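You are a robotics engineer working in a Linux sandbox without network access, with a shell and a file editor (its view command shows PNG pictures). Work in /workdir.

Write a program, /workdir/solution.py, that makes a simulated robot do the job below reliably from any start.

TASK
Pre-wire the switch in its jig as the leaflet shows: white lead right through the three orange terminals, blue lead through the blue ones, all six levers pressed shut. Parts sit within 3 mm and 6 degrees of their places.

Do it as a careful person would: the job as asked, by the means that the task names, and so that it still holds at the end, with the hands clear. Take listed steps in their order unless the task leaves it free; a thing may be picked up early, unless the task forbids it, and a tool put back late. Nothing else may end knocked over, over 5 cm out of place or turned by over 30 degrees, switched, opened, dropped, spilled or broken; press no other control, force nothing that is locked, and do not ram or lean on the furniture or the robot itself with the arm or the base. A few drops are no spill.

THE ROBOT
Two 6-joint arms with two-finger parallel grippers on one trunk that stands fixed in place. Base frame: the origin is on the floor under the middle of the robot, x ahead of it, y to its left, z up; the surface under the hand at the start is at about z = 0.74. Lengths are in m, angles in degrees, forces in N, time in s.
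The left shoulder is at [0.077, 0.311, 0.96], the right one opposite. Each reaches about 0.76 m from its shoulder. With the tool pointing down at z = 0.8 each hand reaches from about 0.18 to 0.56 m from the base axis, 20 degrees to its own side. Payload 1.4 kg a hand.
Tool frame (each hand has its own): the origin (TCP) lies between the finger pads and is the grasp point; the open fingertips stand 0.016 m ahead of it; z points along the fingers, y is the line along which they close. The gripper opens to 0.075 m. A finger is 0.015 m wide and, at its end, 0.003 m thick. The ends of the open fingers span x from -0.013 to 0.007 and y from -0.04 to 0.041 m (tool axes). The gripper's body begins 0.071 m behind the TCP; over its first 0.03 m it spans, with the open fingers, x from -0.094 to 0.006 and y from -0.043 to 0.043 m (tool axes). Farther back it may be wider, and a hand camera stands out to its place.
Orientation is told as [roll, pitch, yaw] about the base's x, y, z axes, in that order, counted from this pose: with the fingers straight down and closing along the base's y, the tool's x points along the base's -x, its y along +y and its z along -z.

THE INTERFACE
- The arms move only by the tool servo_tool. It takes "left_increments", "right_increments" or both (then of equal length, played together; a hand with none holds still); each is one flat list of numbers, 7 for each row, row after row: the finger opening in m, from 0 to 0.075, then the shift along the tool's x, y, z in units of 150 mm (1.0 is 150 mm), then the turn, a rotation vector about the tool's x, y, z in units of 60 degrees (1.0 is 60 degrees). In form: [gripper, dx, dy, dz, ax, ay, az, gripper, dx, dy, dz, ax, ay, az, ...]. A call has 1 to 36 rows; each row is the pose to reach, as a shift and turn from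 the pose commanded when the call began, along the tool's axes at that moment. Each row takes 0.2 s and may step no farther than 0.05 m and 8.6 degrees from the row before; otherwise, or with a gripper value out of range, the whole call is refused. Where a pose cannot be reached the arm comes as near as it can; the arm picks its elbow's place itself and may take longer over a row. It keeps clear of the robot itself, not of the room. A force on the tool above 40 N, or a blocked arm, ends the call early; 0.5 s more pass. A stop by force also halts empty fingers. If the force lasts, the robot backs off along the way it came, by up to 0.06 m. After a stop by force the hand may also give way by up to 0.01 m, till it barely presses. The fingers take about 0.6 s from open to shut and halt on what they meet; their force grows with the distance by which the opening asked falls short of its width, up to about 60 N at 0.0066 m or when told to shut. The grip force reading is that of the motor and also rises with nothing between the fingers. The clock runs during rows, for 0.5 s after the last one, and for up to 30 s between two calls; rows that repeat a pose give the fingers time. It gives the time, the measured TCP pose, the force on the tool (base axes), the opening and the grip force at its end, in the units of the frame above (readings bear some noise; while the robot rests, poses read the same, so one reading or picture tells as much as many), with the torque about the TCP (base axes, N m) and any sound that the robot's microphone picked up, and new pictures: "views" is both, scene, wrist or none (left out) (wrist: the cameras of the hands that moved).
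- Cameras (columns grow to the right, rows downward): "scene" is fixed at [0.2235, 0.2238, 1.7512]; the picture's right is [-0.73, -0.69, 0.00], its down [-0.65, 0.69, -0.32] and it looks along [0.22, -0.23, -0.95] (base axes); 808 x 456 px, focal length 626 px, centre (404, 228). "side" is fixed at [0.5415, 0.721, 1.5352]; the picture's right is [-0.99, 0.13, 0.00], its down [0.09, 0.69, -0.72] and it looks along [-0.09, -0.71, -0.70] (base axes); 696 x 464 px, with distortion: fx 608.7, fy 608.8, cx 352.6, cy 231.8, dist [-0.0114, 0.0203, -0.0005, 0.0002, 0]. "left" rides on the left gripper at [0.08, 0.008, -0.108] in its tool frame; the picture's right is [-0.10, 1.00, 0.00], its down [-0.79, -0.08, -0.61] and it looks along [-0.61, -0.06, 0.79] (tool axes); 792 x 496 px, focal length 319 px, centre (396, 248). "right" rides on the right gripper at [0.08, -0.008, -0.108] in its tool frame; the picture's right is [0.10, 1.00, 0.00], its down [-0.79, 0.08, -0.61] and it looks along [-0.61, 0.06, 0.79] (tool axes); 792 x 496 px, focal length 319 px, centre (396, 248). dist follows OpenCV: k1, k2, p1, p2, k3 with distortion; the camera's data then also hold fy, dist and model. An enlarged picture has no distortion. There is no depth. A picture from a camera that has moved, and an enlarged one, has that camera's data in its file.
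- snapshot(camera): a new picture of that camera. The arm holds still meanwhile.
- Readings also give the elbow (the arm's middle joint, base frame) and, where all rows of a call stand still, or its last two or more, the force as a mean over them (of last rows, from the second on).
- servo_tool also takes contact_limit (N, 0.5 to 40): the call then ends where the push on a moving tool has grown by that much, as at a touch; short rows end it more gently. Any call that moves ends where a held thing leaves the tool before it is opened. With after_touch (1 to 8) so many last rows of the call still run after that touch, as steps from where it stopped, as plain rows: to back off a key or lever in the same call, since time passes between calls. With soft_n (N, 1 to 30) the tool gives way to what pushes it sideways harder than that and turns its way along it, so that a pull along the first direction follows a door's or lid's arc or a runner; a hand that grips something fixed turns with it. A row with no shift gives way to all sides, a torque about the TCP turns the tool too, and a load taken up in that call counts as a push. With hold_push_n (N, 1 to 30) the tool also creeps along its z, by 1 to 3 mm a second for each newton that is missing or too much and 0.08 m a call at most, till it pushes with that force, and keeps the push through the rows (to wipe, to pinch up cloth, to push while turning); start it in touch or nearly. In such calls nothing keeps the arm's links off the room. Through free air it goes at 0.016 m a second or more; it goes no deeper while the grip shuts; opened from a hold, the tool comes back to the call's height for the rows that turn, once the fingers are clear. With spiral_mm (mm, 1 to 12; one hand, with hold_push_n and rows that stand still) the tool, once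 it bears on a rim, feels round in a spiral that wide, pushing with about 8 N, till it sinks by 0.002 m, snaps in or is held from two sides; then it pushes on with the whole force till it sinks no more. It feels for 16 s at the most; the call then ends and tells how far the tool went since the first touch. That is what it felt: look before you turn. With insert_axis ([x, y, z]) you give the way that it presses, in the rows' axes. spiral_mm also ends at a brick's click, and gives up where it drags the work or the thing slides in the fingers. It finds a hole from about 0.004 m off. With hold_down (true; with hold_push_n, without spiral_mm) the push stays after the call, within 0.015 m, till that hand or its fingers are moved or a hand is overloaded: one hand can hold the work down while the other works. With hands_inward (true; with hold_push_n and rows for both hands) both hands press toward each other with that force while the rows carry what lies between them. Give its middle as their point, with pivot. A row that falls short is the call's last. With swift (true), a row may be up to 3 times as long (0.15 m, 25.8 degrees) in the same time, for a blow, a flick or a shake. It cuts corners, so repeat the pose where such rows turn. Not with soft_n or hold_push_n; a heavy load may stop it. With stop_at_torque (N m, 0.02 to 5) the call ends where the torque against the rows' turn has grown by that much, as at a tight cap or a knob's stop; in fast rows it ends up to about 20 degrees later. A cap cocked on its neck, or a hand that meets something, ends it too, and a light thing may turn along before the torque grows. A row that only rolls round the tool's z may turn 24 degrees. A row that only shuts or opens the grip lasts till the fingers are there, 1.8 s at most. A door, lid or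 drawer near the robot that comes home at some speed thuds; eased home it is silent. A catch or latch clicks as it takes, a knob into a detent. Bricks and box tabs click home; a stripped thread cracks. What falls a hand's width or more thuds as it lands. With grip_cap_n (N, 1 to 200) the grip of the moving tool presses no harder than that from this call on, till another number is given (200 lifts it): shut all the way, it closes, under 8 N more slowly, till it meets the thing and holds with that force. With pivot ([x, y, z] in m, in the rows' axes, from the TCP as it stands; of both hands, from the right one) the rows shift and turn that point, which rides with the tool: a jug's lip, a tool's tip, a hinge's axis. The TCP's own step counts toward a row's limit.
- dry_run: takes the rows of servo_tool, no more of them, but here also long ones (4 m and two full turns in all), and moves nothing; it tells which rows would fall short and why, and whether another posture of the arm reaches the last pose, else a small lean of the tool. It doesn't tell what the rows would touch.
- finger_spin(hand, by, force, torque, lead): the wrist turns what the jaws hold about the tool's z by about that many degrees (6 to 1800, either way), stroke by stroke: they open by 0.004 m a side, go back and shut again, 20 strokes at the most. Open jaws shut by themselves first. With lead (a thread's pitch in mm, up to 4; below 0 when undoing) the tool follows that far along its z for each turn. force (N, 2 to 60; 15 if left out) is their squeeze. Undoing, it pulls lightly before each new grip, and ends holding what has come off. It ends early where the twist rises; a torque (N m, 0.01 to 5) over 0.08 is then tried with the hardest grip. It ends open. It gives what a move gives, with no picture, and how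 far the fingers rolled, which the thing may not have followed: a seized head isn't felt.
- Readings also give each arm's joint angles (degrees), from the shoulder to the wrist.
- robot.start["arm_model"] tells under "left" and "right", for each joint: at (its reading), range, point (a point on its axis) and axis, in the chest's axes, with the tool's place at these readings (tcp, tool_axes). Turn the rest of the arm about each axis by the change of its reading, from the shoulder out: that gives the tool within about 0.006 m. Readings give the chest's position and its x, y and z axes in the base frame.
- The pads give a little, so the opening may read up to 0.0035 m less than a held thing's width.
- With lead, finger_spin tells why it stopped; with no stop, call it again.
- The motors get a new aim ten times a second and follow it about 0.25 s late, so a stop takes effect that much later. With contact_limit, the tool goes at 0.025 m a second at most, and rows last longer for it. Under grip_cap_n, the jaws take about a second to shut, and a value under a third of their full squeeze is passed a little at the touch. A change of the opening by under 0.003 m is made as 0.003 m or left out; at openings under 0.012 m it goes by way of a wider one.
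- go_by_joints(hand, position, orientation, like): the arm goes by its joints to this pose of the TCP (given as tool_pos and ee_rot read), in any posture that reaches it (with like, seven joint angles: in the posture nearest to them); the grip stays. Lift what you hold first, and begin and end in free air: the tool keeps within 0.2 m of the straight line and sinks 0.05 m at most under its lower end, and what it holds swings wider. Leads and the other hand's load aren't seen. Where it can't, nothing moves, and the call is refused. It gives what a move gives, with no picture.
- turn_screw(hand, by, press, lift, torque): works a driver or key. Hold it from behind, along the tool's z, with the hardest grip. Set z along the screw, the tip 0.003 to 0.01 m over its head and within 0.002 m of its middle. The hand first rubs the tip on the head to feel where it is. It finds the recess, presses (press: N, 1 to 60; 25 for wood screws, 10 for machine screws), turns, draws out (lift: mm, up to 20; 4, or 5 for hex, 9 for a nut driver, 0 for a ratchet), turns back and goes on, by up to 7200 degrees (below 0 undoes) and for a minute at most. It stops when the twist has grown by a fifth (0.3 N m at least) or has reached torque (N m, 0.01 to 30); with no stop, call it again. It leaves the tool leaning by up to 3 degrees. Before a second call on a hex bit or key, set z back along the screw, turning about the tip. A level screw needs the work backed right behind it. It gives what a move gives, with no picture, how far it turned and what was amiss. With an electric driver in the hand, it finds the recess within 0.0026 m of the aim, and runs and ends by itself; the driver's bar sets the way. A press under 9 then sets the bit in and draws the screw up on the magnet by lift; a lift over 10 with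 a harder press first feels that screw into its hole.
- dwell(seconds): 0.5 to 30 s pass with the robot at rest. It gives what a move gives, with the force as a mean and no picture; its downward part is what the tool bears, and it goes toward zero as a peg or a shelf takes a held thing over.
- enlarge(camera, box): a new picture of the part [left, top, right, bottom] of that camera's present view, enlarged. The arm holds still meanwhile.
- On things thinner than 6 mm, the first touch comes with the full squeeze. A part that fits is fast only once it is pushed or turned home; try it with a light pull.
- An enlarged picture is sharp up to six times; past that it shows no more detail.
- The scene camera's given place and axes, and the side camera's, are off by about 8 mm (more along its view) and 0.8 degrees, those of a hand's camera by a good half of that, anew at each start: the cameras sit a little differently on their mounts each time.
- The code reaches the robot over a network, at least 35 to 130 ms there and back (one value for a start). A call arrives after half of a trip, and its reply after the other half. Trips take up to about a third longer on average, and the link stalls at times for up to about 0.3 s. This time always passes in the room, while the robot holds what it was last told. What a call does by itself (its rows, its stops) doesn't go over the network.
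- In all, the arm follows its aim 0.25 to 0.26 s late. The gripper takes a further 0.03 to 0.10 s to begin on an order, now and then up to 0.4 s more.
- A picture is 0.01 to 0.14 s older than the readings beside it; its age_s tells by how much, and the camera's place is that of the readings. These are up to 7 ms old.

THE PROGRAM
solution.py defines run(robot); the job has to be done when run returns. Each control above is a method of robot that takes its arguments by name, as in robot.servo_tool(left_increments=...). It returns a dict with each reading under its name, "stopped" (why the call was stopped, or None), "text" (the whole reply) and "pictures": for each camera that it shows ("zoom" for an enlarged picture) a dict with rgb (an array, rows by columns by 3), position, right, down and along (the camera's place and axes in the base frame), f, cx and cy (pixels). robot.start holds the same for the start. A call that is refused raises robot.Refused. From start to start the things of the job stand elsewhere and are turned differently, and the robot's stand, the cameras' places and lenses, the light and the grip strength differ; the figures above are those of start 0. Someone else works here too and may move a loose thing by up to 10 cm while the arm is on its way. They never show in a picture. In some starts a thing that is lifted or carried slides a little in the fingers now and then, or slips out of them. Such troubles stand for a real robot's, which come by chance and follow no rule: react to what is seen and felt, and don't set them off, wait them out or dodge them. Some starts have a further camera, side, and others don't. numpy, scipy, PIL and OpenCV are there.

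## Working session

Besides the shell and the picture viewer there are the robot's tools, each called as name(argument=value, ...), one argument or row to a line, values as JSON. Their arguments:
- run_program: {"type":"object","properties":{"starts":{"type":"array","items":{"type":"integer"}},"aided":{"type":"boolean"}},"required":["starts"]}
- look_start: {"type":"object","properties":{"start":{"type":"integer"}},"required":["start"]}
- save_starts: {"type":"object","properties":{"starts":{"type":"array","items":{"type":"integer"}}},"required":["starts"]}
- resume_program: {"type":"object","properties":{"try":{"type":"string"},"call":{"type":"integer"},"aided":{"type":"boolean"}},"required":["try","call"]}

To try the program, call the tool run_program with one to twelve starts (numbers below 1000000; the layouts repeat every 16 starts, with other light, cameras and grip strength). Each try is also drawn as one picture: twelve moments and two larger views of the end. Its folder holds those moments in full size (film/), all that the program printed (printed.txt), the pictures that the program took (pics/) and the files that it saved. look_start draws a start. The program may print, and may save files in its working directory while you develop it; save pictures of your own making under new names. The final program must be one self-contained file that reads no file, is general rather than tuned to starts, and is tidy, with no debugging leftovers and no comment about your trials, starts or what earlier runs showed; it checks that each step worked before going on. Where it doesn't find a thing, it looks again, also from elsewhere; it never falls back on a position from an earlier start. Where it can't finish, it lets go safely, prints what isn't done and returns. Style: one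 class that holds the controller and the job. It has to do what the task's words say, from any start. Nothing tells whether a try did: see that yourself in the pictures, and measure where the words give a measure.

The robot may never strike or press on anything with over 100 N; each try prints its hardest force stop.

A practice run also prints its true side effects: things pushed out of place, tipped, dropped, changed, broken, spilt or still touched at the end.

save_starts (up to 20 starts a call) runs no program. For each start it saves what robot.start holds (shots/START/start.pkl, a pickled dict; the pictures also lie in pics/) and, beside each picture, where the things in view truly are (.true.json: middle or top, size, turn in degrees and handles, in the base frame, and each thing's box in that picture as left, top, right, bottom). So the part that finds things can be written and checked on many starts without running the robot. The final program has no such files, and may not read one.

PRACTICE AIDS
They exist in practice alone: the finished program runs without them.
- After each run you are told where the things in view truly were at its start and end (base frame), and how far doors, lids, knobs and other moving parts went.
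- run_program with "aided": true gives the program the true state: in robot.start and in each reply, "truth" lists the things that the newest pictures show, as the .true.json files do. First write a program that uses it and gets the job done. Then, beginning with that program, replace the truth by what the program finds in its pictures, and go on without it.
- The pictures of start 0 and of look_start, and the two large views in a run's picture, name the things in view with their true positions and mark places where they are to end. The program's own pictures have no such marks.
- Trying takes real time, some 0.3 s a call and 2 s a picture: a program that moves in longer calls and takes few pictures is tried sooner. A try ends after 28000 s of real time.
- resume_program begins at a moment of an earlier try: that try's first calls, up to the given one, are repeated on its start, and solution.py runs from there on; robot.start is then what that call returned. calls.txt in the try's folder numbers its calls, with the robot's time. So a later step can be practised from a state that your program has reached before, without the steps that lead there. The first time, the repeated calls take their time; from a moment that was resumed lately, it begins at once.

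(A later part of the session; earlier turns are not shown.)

```bash
cd /workdir && ls -la . src dev && cat build.sh && cat src/a_geometry.py
```

```text
.:
total 88
drwxr-xr-x  8 agent agent  4096 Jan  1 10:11 .
drwxr-xr-x 22 root  root   4096 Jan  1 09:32 ..
-rwxr-xr-x  1 agent agent   295 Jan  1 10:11 build.sh
drwxr-xr-x  2 agent agent  4096 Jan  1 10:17 dev
-rw-r--r--  1 agent agent   572 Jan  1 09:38 mont.py
drwxr-xr-x  2 agent agent  4096 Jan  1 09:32 pics
drwxr-xr-x 12 agent agent  4096 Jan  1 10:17 runs
drwxr-xr-x 18 agent agent  4096 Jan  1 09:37 shots
-rw-r--r--  1 agent agent 47044 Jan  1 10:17 solution.py
drwxr-xr-x  2 agent agent  4096 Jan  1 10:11 src
drwxr-xr-x  3 agent agent  4096 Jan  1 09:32 start0

dev:
total 108
drwxr-xr-x 2 agent agent  4096 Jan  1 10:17 .
drwxr-xr-x 8 agent agent  4096 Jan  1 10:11 ..
-rw-r--r-- 1 agent agent   584 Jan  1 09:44 an1.py
-rw-r--r-- 1 agent agent   640 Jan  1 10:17 an3.py
-rw-r--r-- 1 agent agent  2404 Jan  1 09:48 ba1.py
-rw-r--r-- 1 agent agent  2311 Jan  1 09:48 ba2.py
-rw-r--r-- 1 agent agent  5630 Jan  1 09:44 base0.py
-rw-r--r-- 1 agent agent   862 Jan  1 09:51 cal1.py
-rw-r--r-- 1 agent agent  1927 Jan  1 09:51 cal2.py
-rw-r--r-- 1 agent agent  1125 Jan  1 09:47 data.py
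-rw-r--r-- 1 agent agent  3105 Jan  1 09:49 dims.py
-rw-r--r-- 1 agent agent  2315 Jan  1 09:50 dims2.py
-rw-r--r-- 1 agent agent  1539 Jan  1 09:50 dims3.py
-rw-r--r-- 1 agent agent  1216 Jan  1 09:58 fing.py
-rw-r--r-- 1 agent agent  2315 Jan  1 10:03 fing2.py
-rw-r--r-- 1 agent agent   921 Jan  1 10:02 fing3.py
-rw-r--r-- 1 agent agent  1129 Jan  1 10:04 stiff.py
-rw-r--r-- 1 agent agent   955 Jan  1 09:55 t_search.py
-rw-r--r-- 1 agent agent 11718 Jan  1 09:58 vis0.py
-rw-r--r-- 1 agent agent  4309 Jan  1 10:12 wrap.py
-rw-r--r-- 1 agent agent   852 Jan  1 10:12 x1.py
-rw-r--r-- 1 agent agent  1237 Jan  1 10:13 x2.py
-rw-r--r-- 1 agent agent  1090 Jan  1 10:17 x3.py

src:
total 60
drwxr-xr-x 2 agent agent  4096 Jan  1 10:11 .
drwxr-xr-x 8 agent agent  4096 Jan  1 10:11 ..
-rw-r--r-- 1 agent agent  9947 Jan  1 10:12 a_geometry.py
-rw-r--r-- 1 agent agent  8453 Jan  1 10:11 b_vision.py
-rw-r--r-- 1 agent agent 16595 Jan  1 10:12 c_control.py
-rw-r--r-- 1 agent agent  6650 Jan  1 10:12 d_job.py
#!/bin/bash
cat src/a_geometry.py src/b_vision.py src/c_control.py src/d_job.py > /tmp/main.py
if [ -n "$1" ]; then sed '/^def run(robot)/,$d' /tmp/main.py | cat - dev/wrap.py "$1" > solution.py; else cp /tmp/main.py solution.py; fi
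python3 -c "import ast;ast.parse(open('solution.py').read())"
"""Pre-wires the triple switch: seats it in its jig, threads both leads and shuts the six levers.

Things are found by laying solid models over the pictures. One Kalman filter keeps their poses together with
the errors of the joint readings and of the cameras' mounts. Models are in mm, all else in m and radians.
A model's x points to the dotted end (a lead's: to its tail), its y to the orange side.
"""
from functools import lru_cache
from itertools import product
from types import SimpleNamespace as Record

import cv2
import numpy as np
from numpy.linalg import inv, norm, solve
from scipy.ndimage import binary_closing, binary_dilation, binary_opening, distance_transform_edt, uniform_filter1d
from scipy.spatial import ConvexHull

MM, DEG = 0.001, np.pi / 180
BENCH_Z = 0.74
HANDS = ('left', 'right')
OTHER = {'left': 'right', 'right': 'left'}
JOINTS = [0, 1, 3, 4, 5, 6]             # the readings list one fixed joint more
WIDE = 0.075                            # full opening of the fingers
SHUT = -0.002                           # the pads give: true opening where it reads 0
TIP = np.array([2, 0, 16]) * MM         # middle of the fingertips in the tool's frame
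SIGHT = np.array([-0.4, 0, 0.917])      # a hand camera's line of sight that passes clear of its fingers
SAFE_Z = BENCH_Z + 0.135                # the TCP travels at least this high
CLUTTER_HEIGHT, LEAFLET_LEAN = 0.09, 20 * DEG
ROW_UNITS = np.repeat([0.15, 60 * DEG], 3)
PLAY = np.array([.5, 1.3, 1, .7, .6, .7]) * DEG     # first guess of how far each joint trails its motor
MARGINS = np.array([[8, -8], [8, -8], [33, -8], [7, -7], [8, -8], [7, -7]])     # kept from the joints' limits
STRAIGHT = 24 * DEG                     # the elbow is never stretched beyond this
DRIFT = 0.08 * DEG                      # change of the joint readings' errors over a radian of travel
DETOUR = 5                              # what setting a thing down for a new grasp costs in planning
LEAD_HOLD = 33                          # where a lead is held, mm from its middle toward its tail
THINGS = ('jig', 'rack', 'switch', 'white', 'blue')
FIT_NOISE = np.repeat([0.15 * MM, 0.12 * DEG], 3)

BENCH, WOOD, PALE, ORANGE, BLUE, COPPER, DARK = range(7)
# For each paint, mean and spread of log(r/g), log(b/g) and log(g), taken against the bench's colour.
PAINTS = np.array([[0, 0, -.1, .06, .07, .45], [.5, -.75, -.1, .1, .3, .5], [.14, .04, .35, .06, .08, .3],
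                   [.95, -1, -.4, .25, .45, .5], [-.9, .65, -.2, .45, .3, .5], [.6, -.3, 0, .2, .25, .4],
                   [.16, .12, -.95, .08, .12, .35]])


# ---------------------------------------------------------------- poses and kinematics

def pose(shift=(0, 0, 0), turn=(0, 0, 0)):
    T = np.eye(4)
    T[:3, :3], T[:3, 3] = cv2.Rodrigues(np.array(turn, float))[0], shift
    return T


def yawed(angle):
    return pose(turn=(0, 0, angle))


def pitched(angle):
    return pose(turn=(0, angle, 0))


def framed(axes, origin):
    """The pose with these three axes, which need not be quite square."""
    return pose(origin, cv2.Rodrigues(np.array(axes, float).T.copy())[0].ravel())


def twist(T):
    return np.r_[T[:3, 3], cv2.Rodrigues(T[:3, :3].copy())[0].ravel()]


def carry(T, points):
    return np.asarray(points, float) @ T[:3, :3].T + T[:3, 3]


def adjoint(T):
    R = T[:3, :3]
    return np.block([[R, np.cross(T[:3, 3], R.T).T], [np.zeros((3, 3)), R]])


def heading(T):
    return np.arctan2(T[1, 0], T[0, 0])


def apart(A, B):
    """Distance and angle between two poses."""
    d = twist(inv(A) @ B)
    return norm(d[:3]), norm(d[3:])


def raised(T, height):
    return pose((0, 0, height)) @ T


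DOWN = pitched(np.pi)                   # the tool's axes when it points down at yaw 0


def forward(arm, q):
    """The tool's pose at the joint angles q, with a point on and the direction of each joint's axis."""
    T, points, axes = np.eye(4), [], []
    for point, axis, angle in zip(arm.points, arm.axes, q - arm.zero):
        points.append(carry(T, point))
        axes.append(T[:3, :3] @ axis)
        step = pose(turn=axis * angle)
        step[:3, 3] = point - step[:3, :3] @ point
        T = T @ step
    return T @ arm.tool, np.array(points), np.array(axes)


def jacobian(points, axes, at):
    return np.c_[np.cross(axes, at - points), axes].T


def inverse(arm, goal, q):
    """The joint angles near q that bring the tool to goal, or None."""
    for _ in range(30):
        T, points, axes = forward(arm, q)
        miss = np.r_[goal[:3, 3] - T[:3, 3], twist(goal @ inv(T))[3:]]
        if np.abs(miss).max() < 2e-5:
            return (q + np.pi) % (2 * np.pi) - np.pi
        J = jacobian(points, axes, T[:3, 3])
        step = solve(J.T @ J + 1e-5 * np.eye(6), J.T @ miss)
        q = q + step / max(1, np.abs(step).max() / 0.5)
    return None


def posture(arm, goal):
    """The joint angles for goal, if the arm gets there well within its limits; else None."""
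    wrist = carry(goal, (-0.044, 0, -0.24)) - arm.points[0]
    if norm(wrist) > 0.56:
        return None
    swing = np.arctan2(wrist[1], wrist[0]) - np.arctan2(*(arm.points[3] - arm.points[0])[1::-1])
    q = np.array([arm.zero[0] + swing * arm.axes[0, 2], .6, 1.4, 1, np.pi / 2, 0])
    T, _, axes = forward(arm, q)
    q[5] = np.arctan2(np.cross(T[:3, 1], goal[:3, 1]) @ axes[5], T[:3, 1] @ goal[:3, 1])
    q = inverse(arm, goal, q)
    return q if q is not None and (q > arm.limits[:, 0]).all() and (q < arm.limits[:, 1]).all() else None


# ---------------------------------------------------------------- solid models

def box(xs, ys, zs):
    return np.array(list(product(xs, ys, zs)), float)


def peg(x, y, radius, zs, sides=16):
    angles = np.arange(sides) * 2 * np.pi / sides
    return np.array([(x + radius * np.cos(a), y + radius * np.sin(a), z) for a in angles for z in zs])


def model(solids, gap=1.5):
    """Faces of the (corners, paint) convex solids, and points along their edges."""
    planes, edge = [], []
    for corners, paint in solids:
        faces = ConvexHull(corners).equations
        faces = faces[np.unique(faces.round(4), axis=0, return_index=True)[1]]
        planes.append(faces * [1, 1, 1, MM])
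        on = np.abs(corners @ faces[:, :3].T + faces[:, 3]) < 1e-3
        for i, j in zip(*np.nonzero(np.triu(on.astype(int) @ on.T >= 2, 1))):
            span, normals = corners[j] - corners[i], faces[on[i] & on[j]][:2, :3]
            count, along = int(np.ceil(norm(span) / gap)), span / norm(span)
            edge += [((corners[i] + span * (k + .5) / count) * MM, along, normals, paint) for k in range(count)]
    points, tangents, normals, edge_paints = map(np.array, zip(*edge))
    return Record(planes=planes, corners=[corners * MM for corners, _ in solids], paints=[p for _, p in solids],
                  points=points, tangents=tangents, normals=normals, edge_paints=edge_paints)


LEVER_OPEN, LEVER_LENGTH, PIVOT_Y, PIVOT_Z = 60, 17.1, 5, 29.1
BLOCKS = (-19.5, 0, 19.5)
SIDES = {'white': 1, 'blue': -1}
LEVERS = [(side, x) for side in (1, -1) for x in BLOCKS]


def lever_solid(side, x, degrees):
    blade = box((-5.3, 5.3), (-2, LEVER_LENGTH), (-1.2, 1.4))
    return carry(pose((x, PIVOT_Y, PIVOT_Z), (degrees * DEG, 0, 0)), blade) * [1, side, 1], ORANGE if side > 0 else BLUE


@lru_cache(None)
def switch_model(angles):
    plate = np.vstack([box((-50, 50), (-16, 16), (8.8, 9)), box((-38, 38), (-29, 29), (8.8, 9))])
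    blocks = [(box((x - 8, x + 8), (-20.9, 20.9), (9, 27.5)), PALE) for x in BLOCKS]
    return model([(plate, PALE)] + blocks + [lever_solid(*lever, a) for lever, a in zip(LEVERS, angles)])


@lru_cache(None)
def hand_model(opening):
    """The fingers at this opening (mm) and the gripper's body; only the fingers' ends are true to shape."""
    cuts = [box(xs, ys, [z]) for z, xs, ys in (
        (16, (5.2, -1.9), (0, 1.5)), (15, (7, -4.6), (0, 2.7)), (-2, (7, -19.9), (0, 5.7)),
        (-12, (7, -28.8), (.8, 7.5)), (-28, (7, -43.2), (1.5, 14)), (-71, (7, -94), (3, 22)))]
    pieces = [np.vstack(cuts[a:b]) + [0, opening / 2, 0] for a, b in ((0, 3), (2, 4), (3, 5), (4, 6))]
    body = [box((-94, 7), (-56, 56), (-71, -100)), box((-90, 2), (-45, 45), (-100, -250))]
    hand = model([(V, DARK) for V in [V * [1, side, 1] for V in pieces for side in (1, -1)] + body], 1)
    keep = hand.points[:, 2] > -20 * MM
    for field in ('points', 'tangents', 'normals', 'edge_paints'):
        setattr(hand, field, getattr(hand, field)[keep])
    return hand


def jig_model():
    solids = [(box((-80, 80), (-51.8, 51.8), (0, 18)), WOOD)]
    solids += [(peg(70.3, 11 * side, 5.65, (18, 18.2)), paint) for side, paint in ((1, PALE), (-1, BLUE))]
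    solids += [(box((52 * end, 61.4 * end), (-13, 13), (18, 30.6)), WOOD) for end in (1, -1)]
    for end, side in product((1, -1), (1, -1)):
        solids += [(peg(70.3 * end, 42.3 * side, 3.15, (18, 20.1)), PALE),
                   (box((20 * end, 37.3 * end), (31 * side, 39.1 * side), (18, 30.6)), WOOD)]
    return model(solids)


def rack_model():
    solids = [(box((-62, 62), (-42, 42), (0, 6)), WOOD)] + [(peg(x, 0, 3.15, (6, 8)), PALE) for x in (-12, 12)]
    walls = [((-22, 22), (-16, 16)), ((22, 42), (28, 42)), ((-42, -22), (-42, -28))]
    for xs, (foot, top) in product(((-40, -32), (46, 54)), walls):
        solids.append((np.vstack([box(xs, foot, (6, 23)), box(xs, top, [29])]), WOOD))
    return model(solids)


def lead_model(paint):
    return model([(peg(0, 0, 1.8, (-4, 58), 12)[:, [2, 0, 1]], paint),
                  (peg(0, 0, .8, (-58, -4), 8)[:, [2, 0, 1]], COPPER)], 1)


# Balls (x, y, z, radius) in the tool's frame that enclose the hand above its fingertips, and its camera.
HAND_BALLS = np.array([[-20, 0, -25, 22], [-45, 0, -50, 25], [-72, 28, -85, 28], [-72, -28, -85, 28],
                       [-15, 28, -85, 28], [-15, -28, -85, 28], [-44, 0, -140, 50], [-44, 0, -210, 60],
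                       [40, 0, -120, 20], [88, 0, -118, 28]]) * MM
```

```bash
cd /workdir && cat src/b_vision.py
```

```text
# ---------------------------------------------------------------- pictures

def bench_colour(rgb, usual=(112, 130, 118)):
    """The colour of the green bench in this picture, if enough of it shows."""
    some = cv2.blur(rgb, (3, 3))[::3, ::3].reshape(-1, 3) + 4.
    red, blue = np.log(some[:, 0] / some[:, 1]), np.log(some[:, 2] / some[:, 1])
    green = (red + blue < -.14) & (-.45 < red) & (red < -.02) & (-.35 < blue) & (blue < .12) & (some[:, 1] > 50)
    return np.median(some[green], 0) if green.mean() > 0.03 else np.array(usual, float)


def project(view, points):
    local = carry(inv(view.T), points)
    return local[..., :2] / np.maximum(local[..., 2:], 0.01) * view.f + view.centre


def paint_odds(view, rgb):
    """For each colour in rgb, the probability of each paint."""
    logs = np.log((rgb + 4) / view.bench)
    traits = np.stack([logs[..., 0] - logs[..., 1], logs[..., 2] - logs[..., 1], logs[..., 1]], -1)
    miss = (traits[..., None, :] - PAINTS[:, :3]) / PAINTS[:, 3:]
    odds = (1 + (miss ** 2).sum(-1) / 6) ** -4.5 / PAINTS[:, 3:].prod(1)
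    return odds / odds.sum(-1, keepdims=True)


def sample(view, pixels):
    return cv2.remap(view.rgb, pixels.astype(np.float32), None, cv2.INTER_LINEAR, borderMode=cv2.BORDER_REPLICATE)


def cast(things, eye, points):
    """Where (1 is at the point) and on what paint the rays from eye through the points first meet a thing."""
    nearest, paints = np.full(len(points), np.inf), np.full(len(points), BENCH)
    for shape, T in things:
        origin, rays = carry(inv(T), eye), (points - eye) @ T[:3, :3]
        for faces, paint in zip(shape.planes, shape.paints):
            rate = faces[:, :3] @ rays.T
            at = -(faces[:, :3] @ origin + faces[:, 3])[:, None] / np.where(rate == 0, 1e-12, rate)
            enter, leave = np.where(rate < 0, at, -np.inf).max(0), np.where(rate >= 0, at, np.inf).min(0)
            hit = (enter < leave) & (enter > 0) & (enter < nearest)
            nearest[hit], paints[hit] = enter[hit], paint
    return nearest, paints


def outline(view, shape, T, others):
    """The edge points of the shape that this view should show between two paints."""
    eye, points = view.T[:3, 3], carry(T, shape.points)
    rays, pixels, normals = points - eye, project(view, points), shape.normals @ T[:3, :3].T
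    rim = np.einsum('nkj,nj->nk', normals, rays).prod(1) < 0
    index = np.nonzero(rim & (pixels > 3).all(1) & (pixels < np.array(view.rgb.shape[1::-1]) - 4).all(1))[0]
    points, rays = points[index], rays[index]
    out = np.cross(rays, shape.tangents[index] @ T[:3, :3].T)
    out *= (np.sign((out * normals[index].sum(1)).sum(1)) / norm(out, axis=1))[:, None]
    things, depth = [(shape, T), *others], norm(rays, axis=1)
    at_inner, inner = cast(things, eye, points - out * 0.01 * MM)
    at_outer, outer = cast(things, eye, points + out * 0.3 * MM)
    keep = (inner == shape.edge_paints[index]) & (inner != outer)
    keep &= (at_inner > 1 - 1.5 * MM / depth) & (at_outer > 1 - 3 * MM / depth)
    across = out[keep] @ view.T[:3, :2]
    return Record(points=shape.points[index[keep]], pixels=pixels[index[keep]], inner=inner[keep], outer=outer[keep],
                  across=across / norm(across, axis=1, keepdims=True))


def match(view, edge, reach):
    """How far across the outline (pixels) the picture shows each of its edges, and how surely (0 to 1)."""
    steps, rows = np.arange(-reach - 4, reach + 5), np.arange(len(edge.pixels))
    grid = edge.pixels[:, None] + steps[:, None] * edge.across[:, None]
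    rgb = sum(sample(view, grid + k * edge.across[:, None, ::-1] * [1.2, -1.2]) for k in (-1, 0, 1)) / 3
    odds = uniform_filter1d(paint_odds(view, rgb), 3, axis=1)
    inner, outer = odds[rows, :, edge.inner], odds[rows, :, edge.outer]
    outer = outer + (1 - inner - outer) * np.where(edge.outer == BENCH, .4, .1)[:, None]
    likely = np.sqrt((inner[:, 1:-7] + .003) * (outer[:, 7:-1] + .003))
    slope = norm(rgb[:, 2:] - rgb[:, :-2], axis=2)
    best = (likely * np.sqrt(slope[:, 3:-3]) * np.exp(-.5 * (steps[4:-4] / reach) ** 2)).argmax(1)
    peak = best + 2 + np.argmax([slope[rows, best + k] for k in (2, 3, 4)], 0)
    before, top, after = (slope[rows, peak + k] for k in (-1, 0, 1))
    nudge = np.clip((before - after) / (2 * np.minimum(before - 2 * top + after, -1e-3)), -.7, .7)
    return steps[peak + 1] + nudge, np.clip(likely[rows, best] * 2 - .3, 0, 1) * np.clip(top / 20, 0, 1)


def fit(view, shape, T, others, spread, start=None):
    """Lays the shape over the picture. T is the expected pose and spread its covariance; start is a better guess."""
    expected, hold = T, inv(spread)
    scale = view.f / norm(T[:3, 3] - view.T[:3, 3])
    doubt = np.sqrt(np.diag(spread)[:3].max()) + 0.04 * np.sqrt(np.diag(spread)[4:].max())
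    reach = np.clip(2.5 * doubt, 2 * MM, 8 * MM) * scale
    if start is not None:
        T, reach = start, 4 * MM * scale
    for reach in [int(r) for r in reach / 2. ** np.arange(5) if r > 4] + [3, 3]:
        edge = outline(view, shape, T, others)
        if len(edge.pixels) < 12:
            return Record(T=expected, share=0, count=0)
        offset, sure = match(view, edge, reach)
        seen = edge.pixels + offset[:, None] * edge.across
        for width in np.maximum(reach / np.array([1, 2, 3, 4]), 1):
            M = inv(view.T) @ T
            local = carry(M, edge.points)
            miss = ((seen - project(view, carry(T, edge.points))) * edge.across).sum(1)
            pull = np.c_[edge.across, -(edge.across * local[:, :2]).sum(1) / local[:, 2]] * view.f / local[:, 2:]
            J = np.c_[pull @ M[:3, :3], np.cross(edge.points, pull @ M[:3, :3])]
            weight = sure / (1 + (miss / width) ** 2) ** 2 / (2 * width) ** 2
            info = J.T @ (J * weight[:, None])
            step = solve(info + hold, J.T @ (weight * miss) - hold @ twist(inv(expected) @ T))
            T = T @ pose(step[:3], step[3:])
    good = (sure > .3) & (np.abs(miss) < max(1.5, 0.35 * MM * scale))
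    return Record(T=T, info=info, share=good.mean(), count=good.sum())


def overhead(view, middle, cells, cell):
    """The picture spread on a level grid round middle: the grid's points and the odds of each paint there."""
    x, y = np.meshgrid(*(np.arange(-n, n + 1) * cell for n in cells))
    grid = np.dstack([x, y, 0 * x]) + middle
    pixels = project(view, grid)
    inside = ((pixels > 0) & (pixels < view.rgb.shape[1::-1])).all(-1, keepdims=True)
    return grid, np.where(inside, paint_odds(view, sample(view, pixels)), 1 / len(PAINTS)).astype(np.float32)


def search(view, shape, T, reach, turns, cell=2 * MM, count=3):
    """The poses, slid by up to reach and turned about the vertical from T, where the shape's paints fit best."""
    eye, origin = view.T[:3, 3], T[:3, 3]
    level = np.mean([carry(T, V)[:, 2].max() for V in shape.corners])
    half = int(norm(np.vstack(shape.corners), axis=1).max() / cell * 1.25) + 6
    cells = np.ceil(np.broadcast_to(reach, 2) / cell).astype(int)
    odds = cv2.GaussianBlur(overhead(view, np.r_[origin[:2], level], cells + half, cell)[1], (0, 0), .7)
    poses, scores = [pose(origin) @ yawed(a) @ pose(-origin) @ T for a in turns], []
    for Q in poses:
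        drawn = np.zeros((2 * half + 1,) * 2, np.uint8)
        for V, paint in sorted(zip([carry(Q, V) for V in shape.corners], shape.paints), key=lambda s: s[0][:, 2].max()):
            flat = eye[:2] + (V[:, :2] - eye[:2]) * (level - eye[2]) / (V[:, 2:] - eye[2])
            hull = cv2.convexHull((((flat - origin[:2]) / cell + half) * 16).astype(np.int32))
            cv2.fillConvexPoly(drawn, hull, paint, cv2.LINE_8, 4)
        ring = (cv2.dilate(drawn, np.ones((9, 9))) > 0) & (cv2.dilate(drawn, np.ones((3, 3))) == 0)
        layers = [(odds[..., p].copy(), drawn == p) for p in np.unique(drawn)[1:]] + [(1 - odds[..., shape.paints[0]], ring)]
        means = [cv2.matchTemplate(layer, (mask / mask.sum()).astype(np.float32), cv2.TM_CCORR) for layer, mask in layers]
        scores.append(np.mean(np.log(np.clip(means + means[-1:] * 2, 0, 1) + .02), 0))
    best, turn, found = np.max(scores, 0), np.argmax(scores, 0), []
    for _ in range(count):
        row, column = np.unravel_index(best.argmax(), best.shape)
        found.append(pose(np.r_[(np.array([column, row]) - cells) * cell, 0]) @ poses[turn[row, column]])
        cv2.circle(best, (int(column), int(row)), int(0.02 / cell), -9, -1)
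    return found
```

```bash
cd /workdir && cat src/c_control.py
```

```text
# ---------------------------------------------------------------- the robot and its job

def sigmas(*values):
    """Standard deviations of a pose from three in mm and three in degrees."""
    return np.array(values, float) * np.repeat([MM, DEG], 3)


def read_pose(reading, hand):
    roll, pitch, yaw = np.array(reading[hand + '_ee_rot']) * DEG
    return pose(reading[hand + '_tool_pos']) @ yawed(yaw) @ pitched(pitch) @ pose(turn=(roll, 0, 0)) @ DOWN


def camera_pose(picture):
    return framed([picture['right'], picture['down'], picture['along']], picture['position'])


def fingertips(point, yaw=0, lean=0):
    """The tool's pose with its tips at point (mm); it leans toward its camera's side."""
    return pose(np.array(point) * MM) @ yawed(yaw * DEG) @ pitched(-lean * DEG) @ DOWN @ pose(-TIP)


def backed(T, distance):
    return T @ pose((0, 0, -distance))


class Wiring:
    def __init__(self, robot):
        self.robot = robot
        self.frames, self.covariance = {}, np.zeros((0, 0))
        self.arms = {hand: self.make_arm(hand) for hand in HANDS}
        self.lenses = {}
        self.shapes = {'jig': jig_model(), 'rack': rack_model(), 'white': lead_model(PALE), 'blue': lead_model(BLUE)}
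        self.levers = dict.fromkeys(LEVERS, LEVER_OPEN)
        self.clutter = None
        for hand in HANDS:
            self.enter(hand, None, None, np.full(6, 2 * DEG))
        for camera in (*HANDS, 'scene'):
            picture = robot.start['pictures'][camera]
            T, parent, doubt = camera_pose(picture), None, sigmas(8, 8, 12, .8, .8, .8)
            if camera in HANDS:
                T, parent, doubt = inv(read_pose(robot.start, camera)) @ T, camera, sigmas(4, 4, 4, .35, .35, .35)
            self.enter(camera + ' camera', parent, T, doubt)
            self.lenses[camera] = Record(mount=T, f=picture['f'], centre=np.array([picture['cx'], picture['cy']]),
                                         size=np.array(picture['rgb'].shape[1::-1]), bench=bench_colour(picture['rgb']))

    def make_arm(self, hand):
        start = self.robot.start
        chain, chest = start['arm_model'][hand], framed(start['chest axes'], start['chest position'])
        axes = np.array(chain['axis'])[JOINTS] @ chest[:3, :3].T
        arm = Record(points=carry(chest, chain['point'])[JOINTS], axes=axes / norm(axes, axis=1, keepdims=True),
                     zero=np.array(chain['at'])[JOINTS] * DEG, tool=chest @ framed(chain['tool_axes'], chain['tcp']),
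                     limits=(np.array(chain['range'])[JOINTS] + MARGINS) * DEG, offset=np.zeros(6),
                     command=read_pose(start, hand), grip=start[hand + '_gripper_width'], way=np.zeros(6),
                     lag=np.c_[np.zeros(6), PLAY], lag_doubt=np.tile(np.eye(2) * (0.3 * DEG) ** 2, (6, 1, 1)))
        arm.q, arm.opening = inverse(arm, arm.command, arm.zero), arm.grip
        return arm

    # ------------------------------------------------------------ what is where

    def enter(self, name, parent, T, doubt):
        """Starts afresh on the pose of name, given in its parent's frame."""
        if name not in self.frames:
            self.frames[name] = Record(slot=slice(len(self.covariance), len(self.covariance) + 6))
            self.covariance = np.pad(self.covariance, (0, 6))
        frame = self.frames[name]
        frame.parent, frame.T = parent, T
        self.covariance[frame.slot] = self.covariance[:, frame.slot] = 0
        self.loosen(name, doubt)

    def loosen(self, name, doubt):
        slot = self.frames[name].slot
        self.covariance[slot, slot] += np.diag(doubt ** 2)

    def attach(self, name, parent, doubt):
        """From now on name rides with parent."""
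        frame, T = self.frames[name], self.where(name)
        change = np.eye(len(self.covariance))
        change[frame.slot] = adjoint(inv(T)) @ (self.sway(name) - self.sway(parent))
        self.covariance = change @ self.covariance @ change.T
        frame.parent, frame.T = parent, inv(self.where(parent)) @ T
        self.loosen(name, doubt)

    def where(self, name):
        if name is None:
            return np.eye(4)
        if name in HANDS:
            return forward(self.arms[name], self.joints(name))[0]
        return self.where(self.frames[name].parent) @ self.frames[name].T

    def joints(self, hand):
        return self.arms[hand].q + self.arms[hand].offset

    def sway(self, name):
        """How the errors that the filter keeps move name, as twists in the base frame."""
        if name is None:
            return np.zeros((6, len(self.covariance)))
        frame = self.frames[name]
        J = self.sway(frame.parent)
        if name in HANDS:
            J[:, frame.slot] = jacobian(*forward(self.arms[name], self.joints(name))[1:], np.zeros(3))
        else:
            J[:, frame.slot] = adjoint(self.where(name))
        return J

    def shape(self, name):
        if name in HANDS:
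            return hand_model(round(self.arms[name].opening / MM, 1))
        return switch_model(tuple(self.levers.values())) if name == 'switch' else self.shapes[name]

    def others(self, name):
        names = [n for n in self.frames if n != name and not n.endswith('camera')]
        return [(self.shape(n), self.where(n)) for n in names]

    # ------------------------------------------------------------ looking

    def picture(self, camera, about=None, margin=0.015):
        """A new view: the whole, or enlarged round the points about."""
        lens = self.lenses[camera]
        if about is None:
            picture = self.robot.snapshot(camera=camera)['pictures'][camera]
        else:
            plain = Record(T=self.where(camera + ' camera'), f=lens.f, centre=lens.centre)
            pixels = project(plain, about)
            room = np.ptp(pixels, axis=0) + 2 * margin * lens.f / norm(np.mean(about, 0) - plain.T[:3, 3])
            half = lens.size * np.clip((room / lens.size).max(), 1 / 5, 1) / 2
            middle = np.clip((pixels.min(0) + pixels.max(0)) / 2, half, lens.size - half)
            corners = np.r_[middle - half, middle + half].round().astype(int).tolist()
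            picture = self.robot.enlarge(camera=camera, box=corners)['pictures']['zoom']
        if camera in HANDS:
            self.note_pose(camera, camera_pose(picture) @ inv(lens.mount))
        lens.bench = bench_colour(picture['rgb'], lens.bench)
        return Record(camera=camera + ' camera', T=self.where(camera + ' camera'), bench=lens.bench, f=picture['f'],
                      centre=np.array([picture['cx'], picture['cy']]) - .5,
                      rgb=cv2.GaussianBlur(picture['rgb'].astype(np.float32), (0, 0), .8))

    def look(self, camera, *names, margin=0.015):
        return self.picture(camera, np.vstack([carry(self.where(n), self.shape(n).points[::5]) for n in names]), margin)

    def measure(self, view, name, starts=(None,), least=0.5):
        """Fits name in the view and, if at least that share of its outline is there, updates the filter."""
        view.T, T, shape, others = self.where(view.camera), self.where(name), self.shape(name), self.others(name)
        H = adjoint(inv(T)) @ (self.sway(name) - self.sway(view.camera))
        noise = np.diag(FIT_NOISE ** 2)
        spread = H @ self.covariance @ H.T + noise
        found = max((fit(view, shape, T, others, spread, start) for start in starts), key=lambda f: f.share)
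        self.last_fit = found
        if found.share < least or found.count < 20:
            return False
        gain = self.covariance @ H.T @ inv(spread)
        errors = gain @ twist(inv(T) @ found.T)
        self.covariance -= gain @ (spread - inv(inv(spread) + found.info)) @ gain.T
        for key, frame in self.frames.items():
            error = errors[frame.slot]
            if key in HANDS:
                self.arms[key].offset += error
            else:
                frame.T = frame.T @ pose(error[:3], error[3:])
        view.T = self.where(view.camera)
        return True

    def spot(self, view, name, reach=0.04, turn=12):
        """Like measure, for a level thing that may be as far as reach and turn (degrees) from where it is expected."""
        view.T = self.where(view.camera)
        turns = np.arange(-turn, turn + 1, 4) * DEG
        return self.measure(view, name, search(view, self.shape(name), self.where(name), reach, turns, count=2))

    # ------------------------------------------------------------ moving

    def note_pose(self, hand, T):
        arm = self.arms[hand]
        q = inverse(arm, T, arm.q)
        self.loosen(hand, np.full(6, DRIFT * np.sqrt(np.abs(q - arm.q).sum())))
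        arm.q = q

    def note(self, reply):
        for hand, arm in self.arms.items():
            self.note_pose(hand, read_pose(reply, hand))
            arm.opening = reply[hand + '_gripper_width'] or SHUT
        self.reading = reply

    def command(self, hand, aims, **options):
        """Sends the poses of these motor angles as rows. False if the robot cut the move short."""
        arm, rows = self.arms[hand], []
        last = arm.command
        for aim in aims:
            step = twist(inv(last) @ forward(arm, aim)[0])
            parts = int(max(norm(step[:3]) / 0.045, norm(step[3:]) / (8 * DEG))) + 1
            rows += [last @ pose(step[:3] * k / parts, step[3:] * k / parts) for k in range(1, parts + 1)]
            last = rows[-1]
        while rows:
            batch, rows = rows[:20], rows[20:]
            numbers = [np.r_[arm.grip, twist(inv(arm.command) @ T) / ROW_UNITS] for T in batch]
            reply = self.robot.servo_tool(**{hand + '_increments': np.ravel(numbers).tolist()}, **options)
            self.note(reply)
            arm.command = batch[-1]
            if reply['stopped']:
                arm.command, arm.way = read_pose(reply, hand), np.zeros(6)
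                arm.lag_doubt[:, 0, 0] += DEG ** 2
                return False
        return True

    def follow(self, hand, path, free=True, rest=1, **options):
        """Leads the joints along the path, each motor ahead of its joint by the play that friction gives it."""
        arm = self.arms[hand]
        began, at, aims = arm.q, arm.q, []
        for q in np.array(path) - arm.offset:
            moves = np.abs(q - at) > 0.03 * DEG
            way = np.where(moves, np.sign(q - at), arm.way)
            lead = arm.lag[:, 0] + way * arm.lag[:, 1]
            if len(path) > 1 and not aims:
                aims.append(at + lead)
            aims.append(q + lead)
            at, arm.way = np.where(moves, q, at), way
        done = self.command(hand, aims + aims[-1:] * rest, **options)
        arm.lag_doubt[:, 0, 0] += (0.3 * DEG) ** 2 * (0.03 + np.abs(arm.q - began).sum())
        if done and free:
            self.learn_lag(arm, aims[-1] - arm.q, np.abs(at - began) > 0.03 * DEG)
        return done

    @staticmethod
    def learn_lag(arm, lag, driven):
        """Updates the middle and the half width of each driven joint's play."""
        for k in np.nonzero(driven)[0]:
            H = np.array([1, arm.way[k]])
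            gain = arm.lag_doubt[k] @ H / (H @ arm.lag_doubt[k] @ H + (0.04 * DEG) ** 2)
            arm.lag[k] = np.clip(arm.lag[k] + gain * (lag[k] - H @ arm.lag[k]), (-2 * DEG, 0), (2 * DEG, 2.5 * DEG))
            arm.lag_doubt[k] += np.diag([0, (0.03 * DEG) ** 2]) - np.outer(gain, H @ arm.lag_doubt[k])

    def line(self, hand, goals, pace=0.012):
        """Joint angles along straight lines through the goals, pace apart."""
        arm, T, q, path = self.arms[hand], self.where(hand), self.joints(hand), []
        for goal in goals:
            step = twist(inv(T) @ goal)
            parts = int(max(norm(step[:3]), norm(step[3:]) * 0.2) / pace) + 1
            for k in range(1, parts + 1):
                nearer = inverse(arm, T @ pose(step[:3] * k / parts, step[3:] * k / parts), q)
                q = q if nearer is None or nearer[2] < STRAIGHT else nearer
                path.append(q)
            T = goal
        return path

    def settle(self, hand, goal, within=0.4 * MM):
        """Creeps up on a goal in free air that the hand has nearly reached."""
        for _ in range(6):
            distance, angle = apart(self.where(hand), goal)
            if distance < within and angle < within / 0.08:
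                return True
            self.follow(hand, self.line(hand, [goal]))
        return False

    def move(self, hand, goal, within=None, pace=0.012):
        self.follow(hand, self.line(hand, [goal], pace))
        return within is None or self.settle(hand, goal, within)

    def travel(self, hand, goal, within=None):
        """Goes to goal by way of a height that clears everything on the bench."""
        arm, here = self.arms[hand], self.where(hand)
        path = self.line(hand, [raised(here, max(SAFE_Z - here[2, 3], 0))], 0.02)
        end = posture(arm, goal)
        if end is None:
            raise RuntimeError(f'the {hand} hand cannot reach where it has to go')
        above = posture(arm, raised(goal, max(SAFE_Z - goal[2, 3], 0)))
        for q in (end,) if above is None else (above, end):
            distance, angle = apart(forward(arm, path[-1])[0], forward(arm, q)[0])
            path += list(np.linspace(path[-1], q, int(max(distance / 0.025, angle / (6 * DEG))) + 2)[1:])
        self.follow(hand, path, rest=2)
        return within is None or self.settle(hand, goal, within)

    def fingers(self, hand, opening):
        arm = self.arms[hand]
        rows = 2 + int(abs(opening - arm.opening) / 0.02)
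        arm.grip = opening
        self.note(self.robot.servo_tool(**{hand + '_increments': [opening, 0, 0, 0, 0, 0, 0] * rows}))
        return arm.opening

    def park(self, hand):
        rest = fingertips((220, 470 if hand == 'left' else -470, 930))
        if apart(self.where(hand), rest)[0] > 0.04:
            self.travel(hand, rest)

    # ------------------------------------------------------------ planning

    def clutter_at(self, points):
        """The distances from these points to any clutter and to the foot of clutter that may be tall."""
        if self.clutter is None:
            return np.ones((2, len(points)))
        cells = ((points[:, :2] - self.clutter.origin) / self.clutter.cell).round().astype(int)
        index = tuple(np.clip(cells[:, ::-1], 0, np.array(self.clutter.low.shape) - 1).T)
        return self.clutter.low[index], self.clutter.tall[index]

    def clearance(self, T):
        """The least gap between a hand at T and what stands on the bench."""
        centres = carry(T, HAND_BALLS[:, :3])
        height, (low, tall) = centres[:, 2] - BENCH_Z, self.clutter_at(centres)
        gaps = [height + 0.01, np.hypot(low, np.maximum(height - CLUTTER_HEIGHT, 0)),
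                tall * np.cos(LEAFLET_LEAN) + height * np.sin(LEAFLET_LEAN)]
        return (gaps - HAND_BALLS[:, 3]).min()

    def strain(self, hand, T):
        """How awkward this pose is for the hand: infinite out of reach, large near obstacles or stretched."""
        q = posture(self.arms[hand], T)
        if q is None:
            return np.inf
        return (max(0, 0.025 - self.clearance(T)) / 0.01) ** 2 + (max(0, 60 * DEG - q[2]) / (20 * DEG)) ** 2

    def gap_between_hands(self, hand, T):
        mine, others = carry(T, HAND_BALLS[:, :3]), carry(self.where(OTHER[hand]), HAND_BALLS[:, :3])
        return (norm(mine[:, None] - others, axis=2) - HAND_BALLS[:, 3] - HAND_BALLS[:, 3:]).min()

    def face(self, hand, target, bearing, elevation, distance):
        """Points the hand's camera at target from as near this bearing and elevation (degrees) as it can."""
        options = []
        for turn, rise, more in product((0, 15, -15, 30, -30, 50, -50), (0, 10, -10, 20), (0, 0.04, 0.08)):
            eye = self.frames[hand + ' camera'].T[:3, 3] + SIGHT * (distance + more)
            T = pose(target) @ yawed((bearing + turn) * DEG) @ pitched((elevation + rise - 66) * DEG) @ DOWN @ pose(-eye)
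            options.append((abs(turn) / 20 + abs(rise) / 10 + more / 0.05, T))
        best = (np.inf, None)
        for cost, T in sorted(options, key=lambda option: option[0]):
            if cost < best[0] and T[2, 3] > BENCH_Z + 0.085 and self.gap_between_hands(hand, T) > 0.035:
                best = min(best, (cost + self.strain(hand, T), T), key=lambda option: option[0])
        return best[0] < 10 and self.travel(hand, best[1])

    def bearing(self, hand, target):
        """The direction (degrees) from the hand's shoulder to target."""
        return np.arctan2(*(target - self.arms[hand].points[0])[1::-1]) / DEG
```

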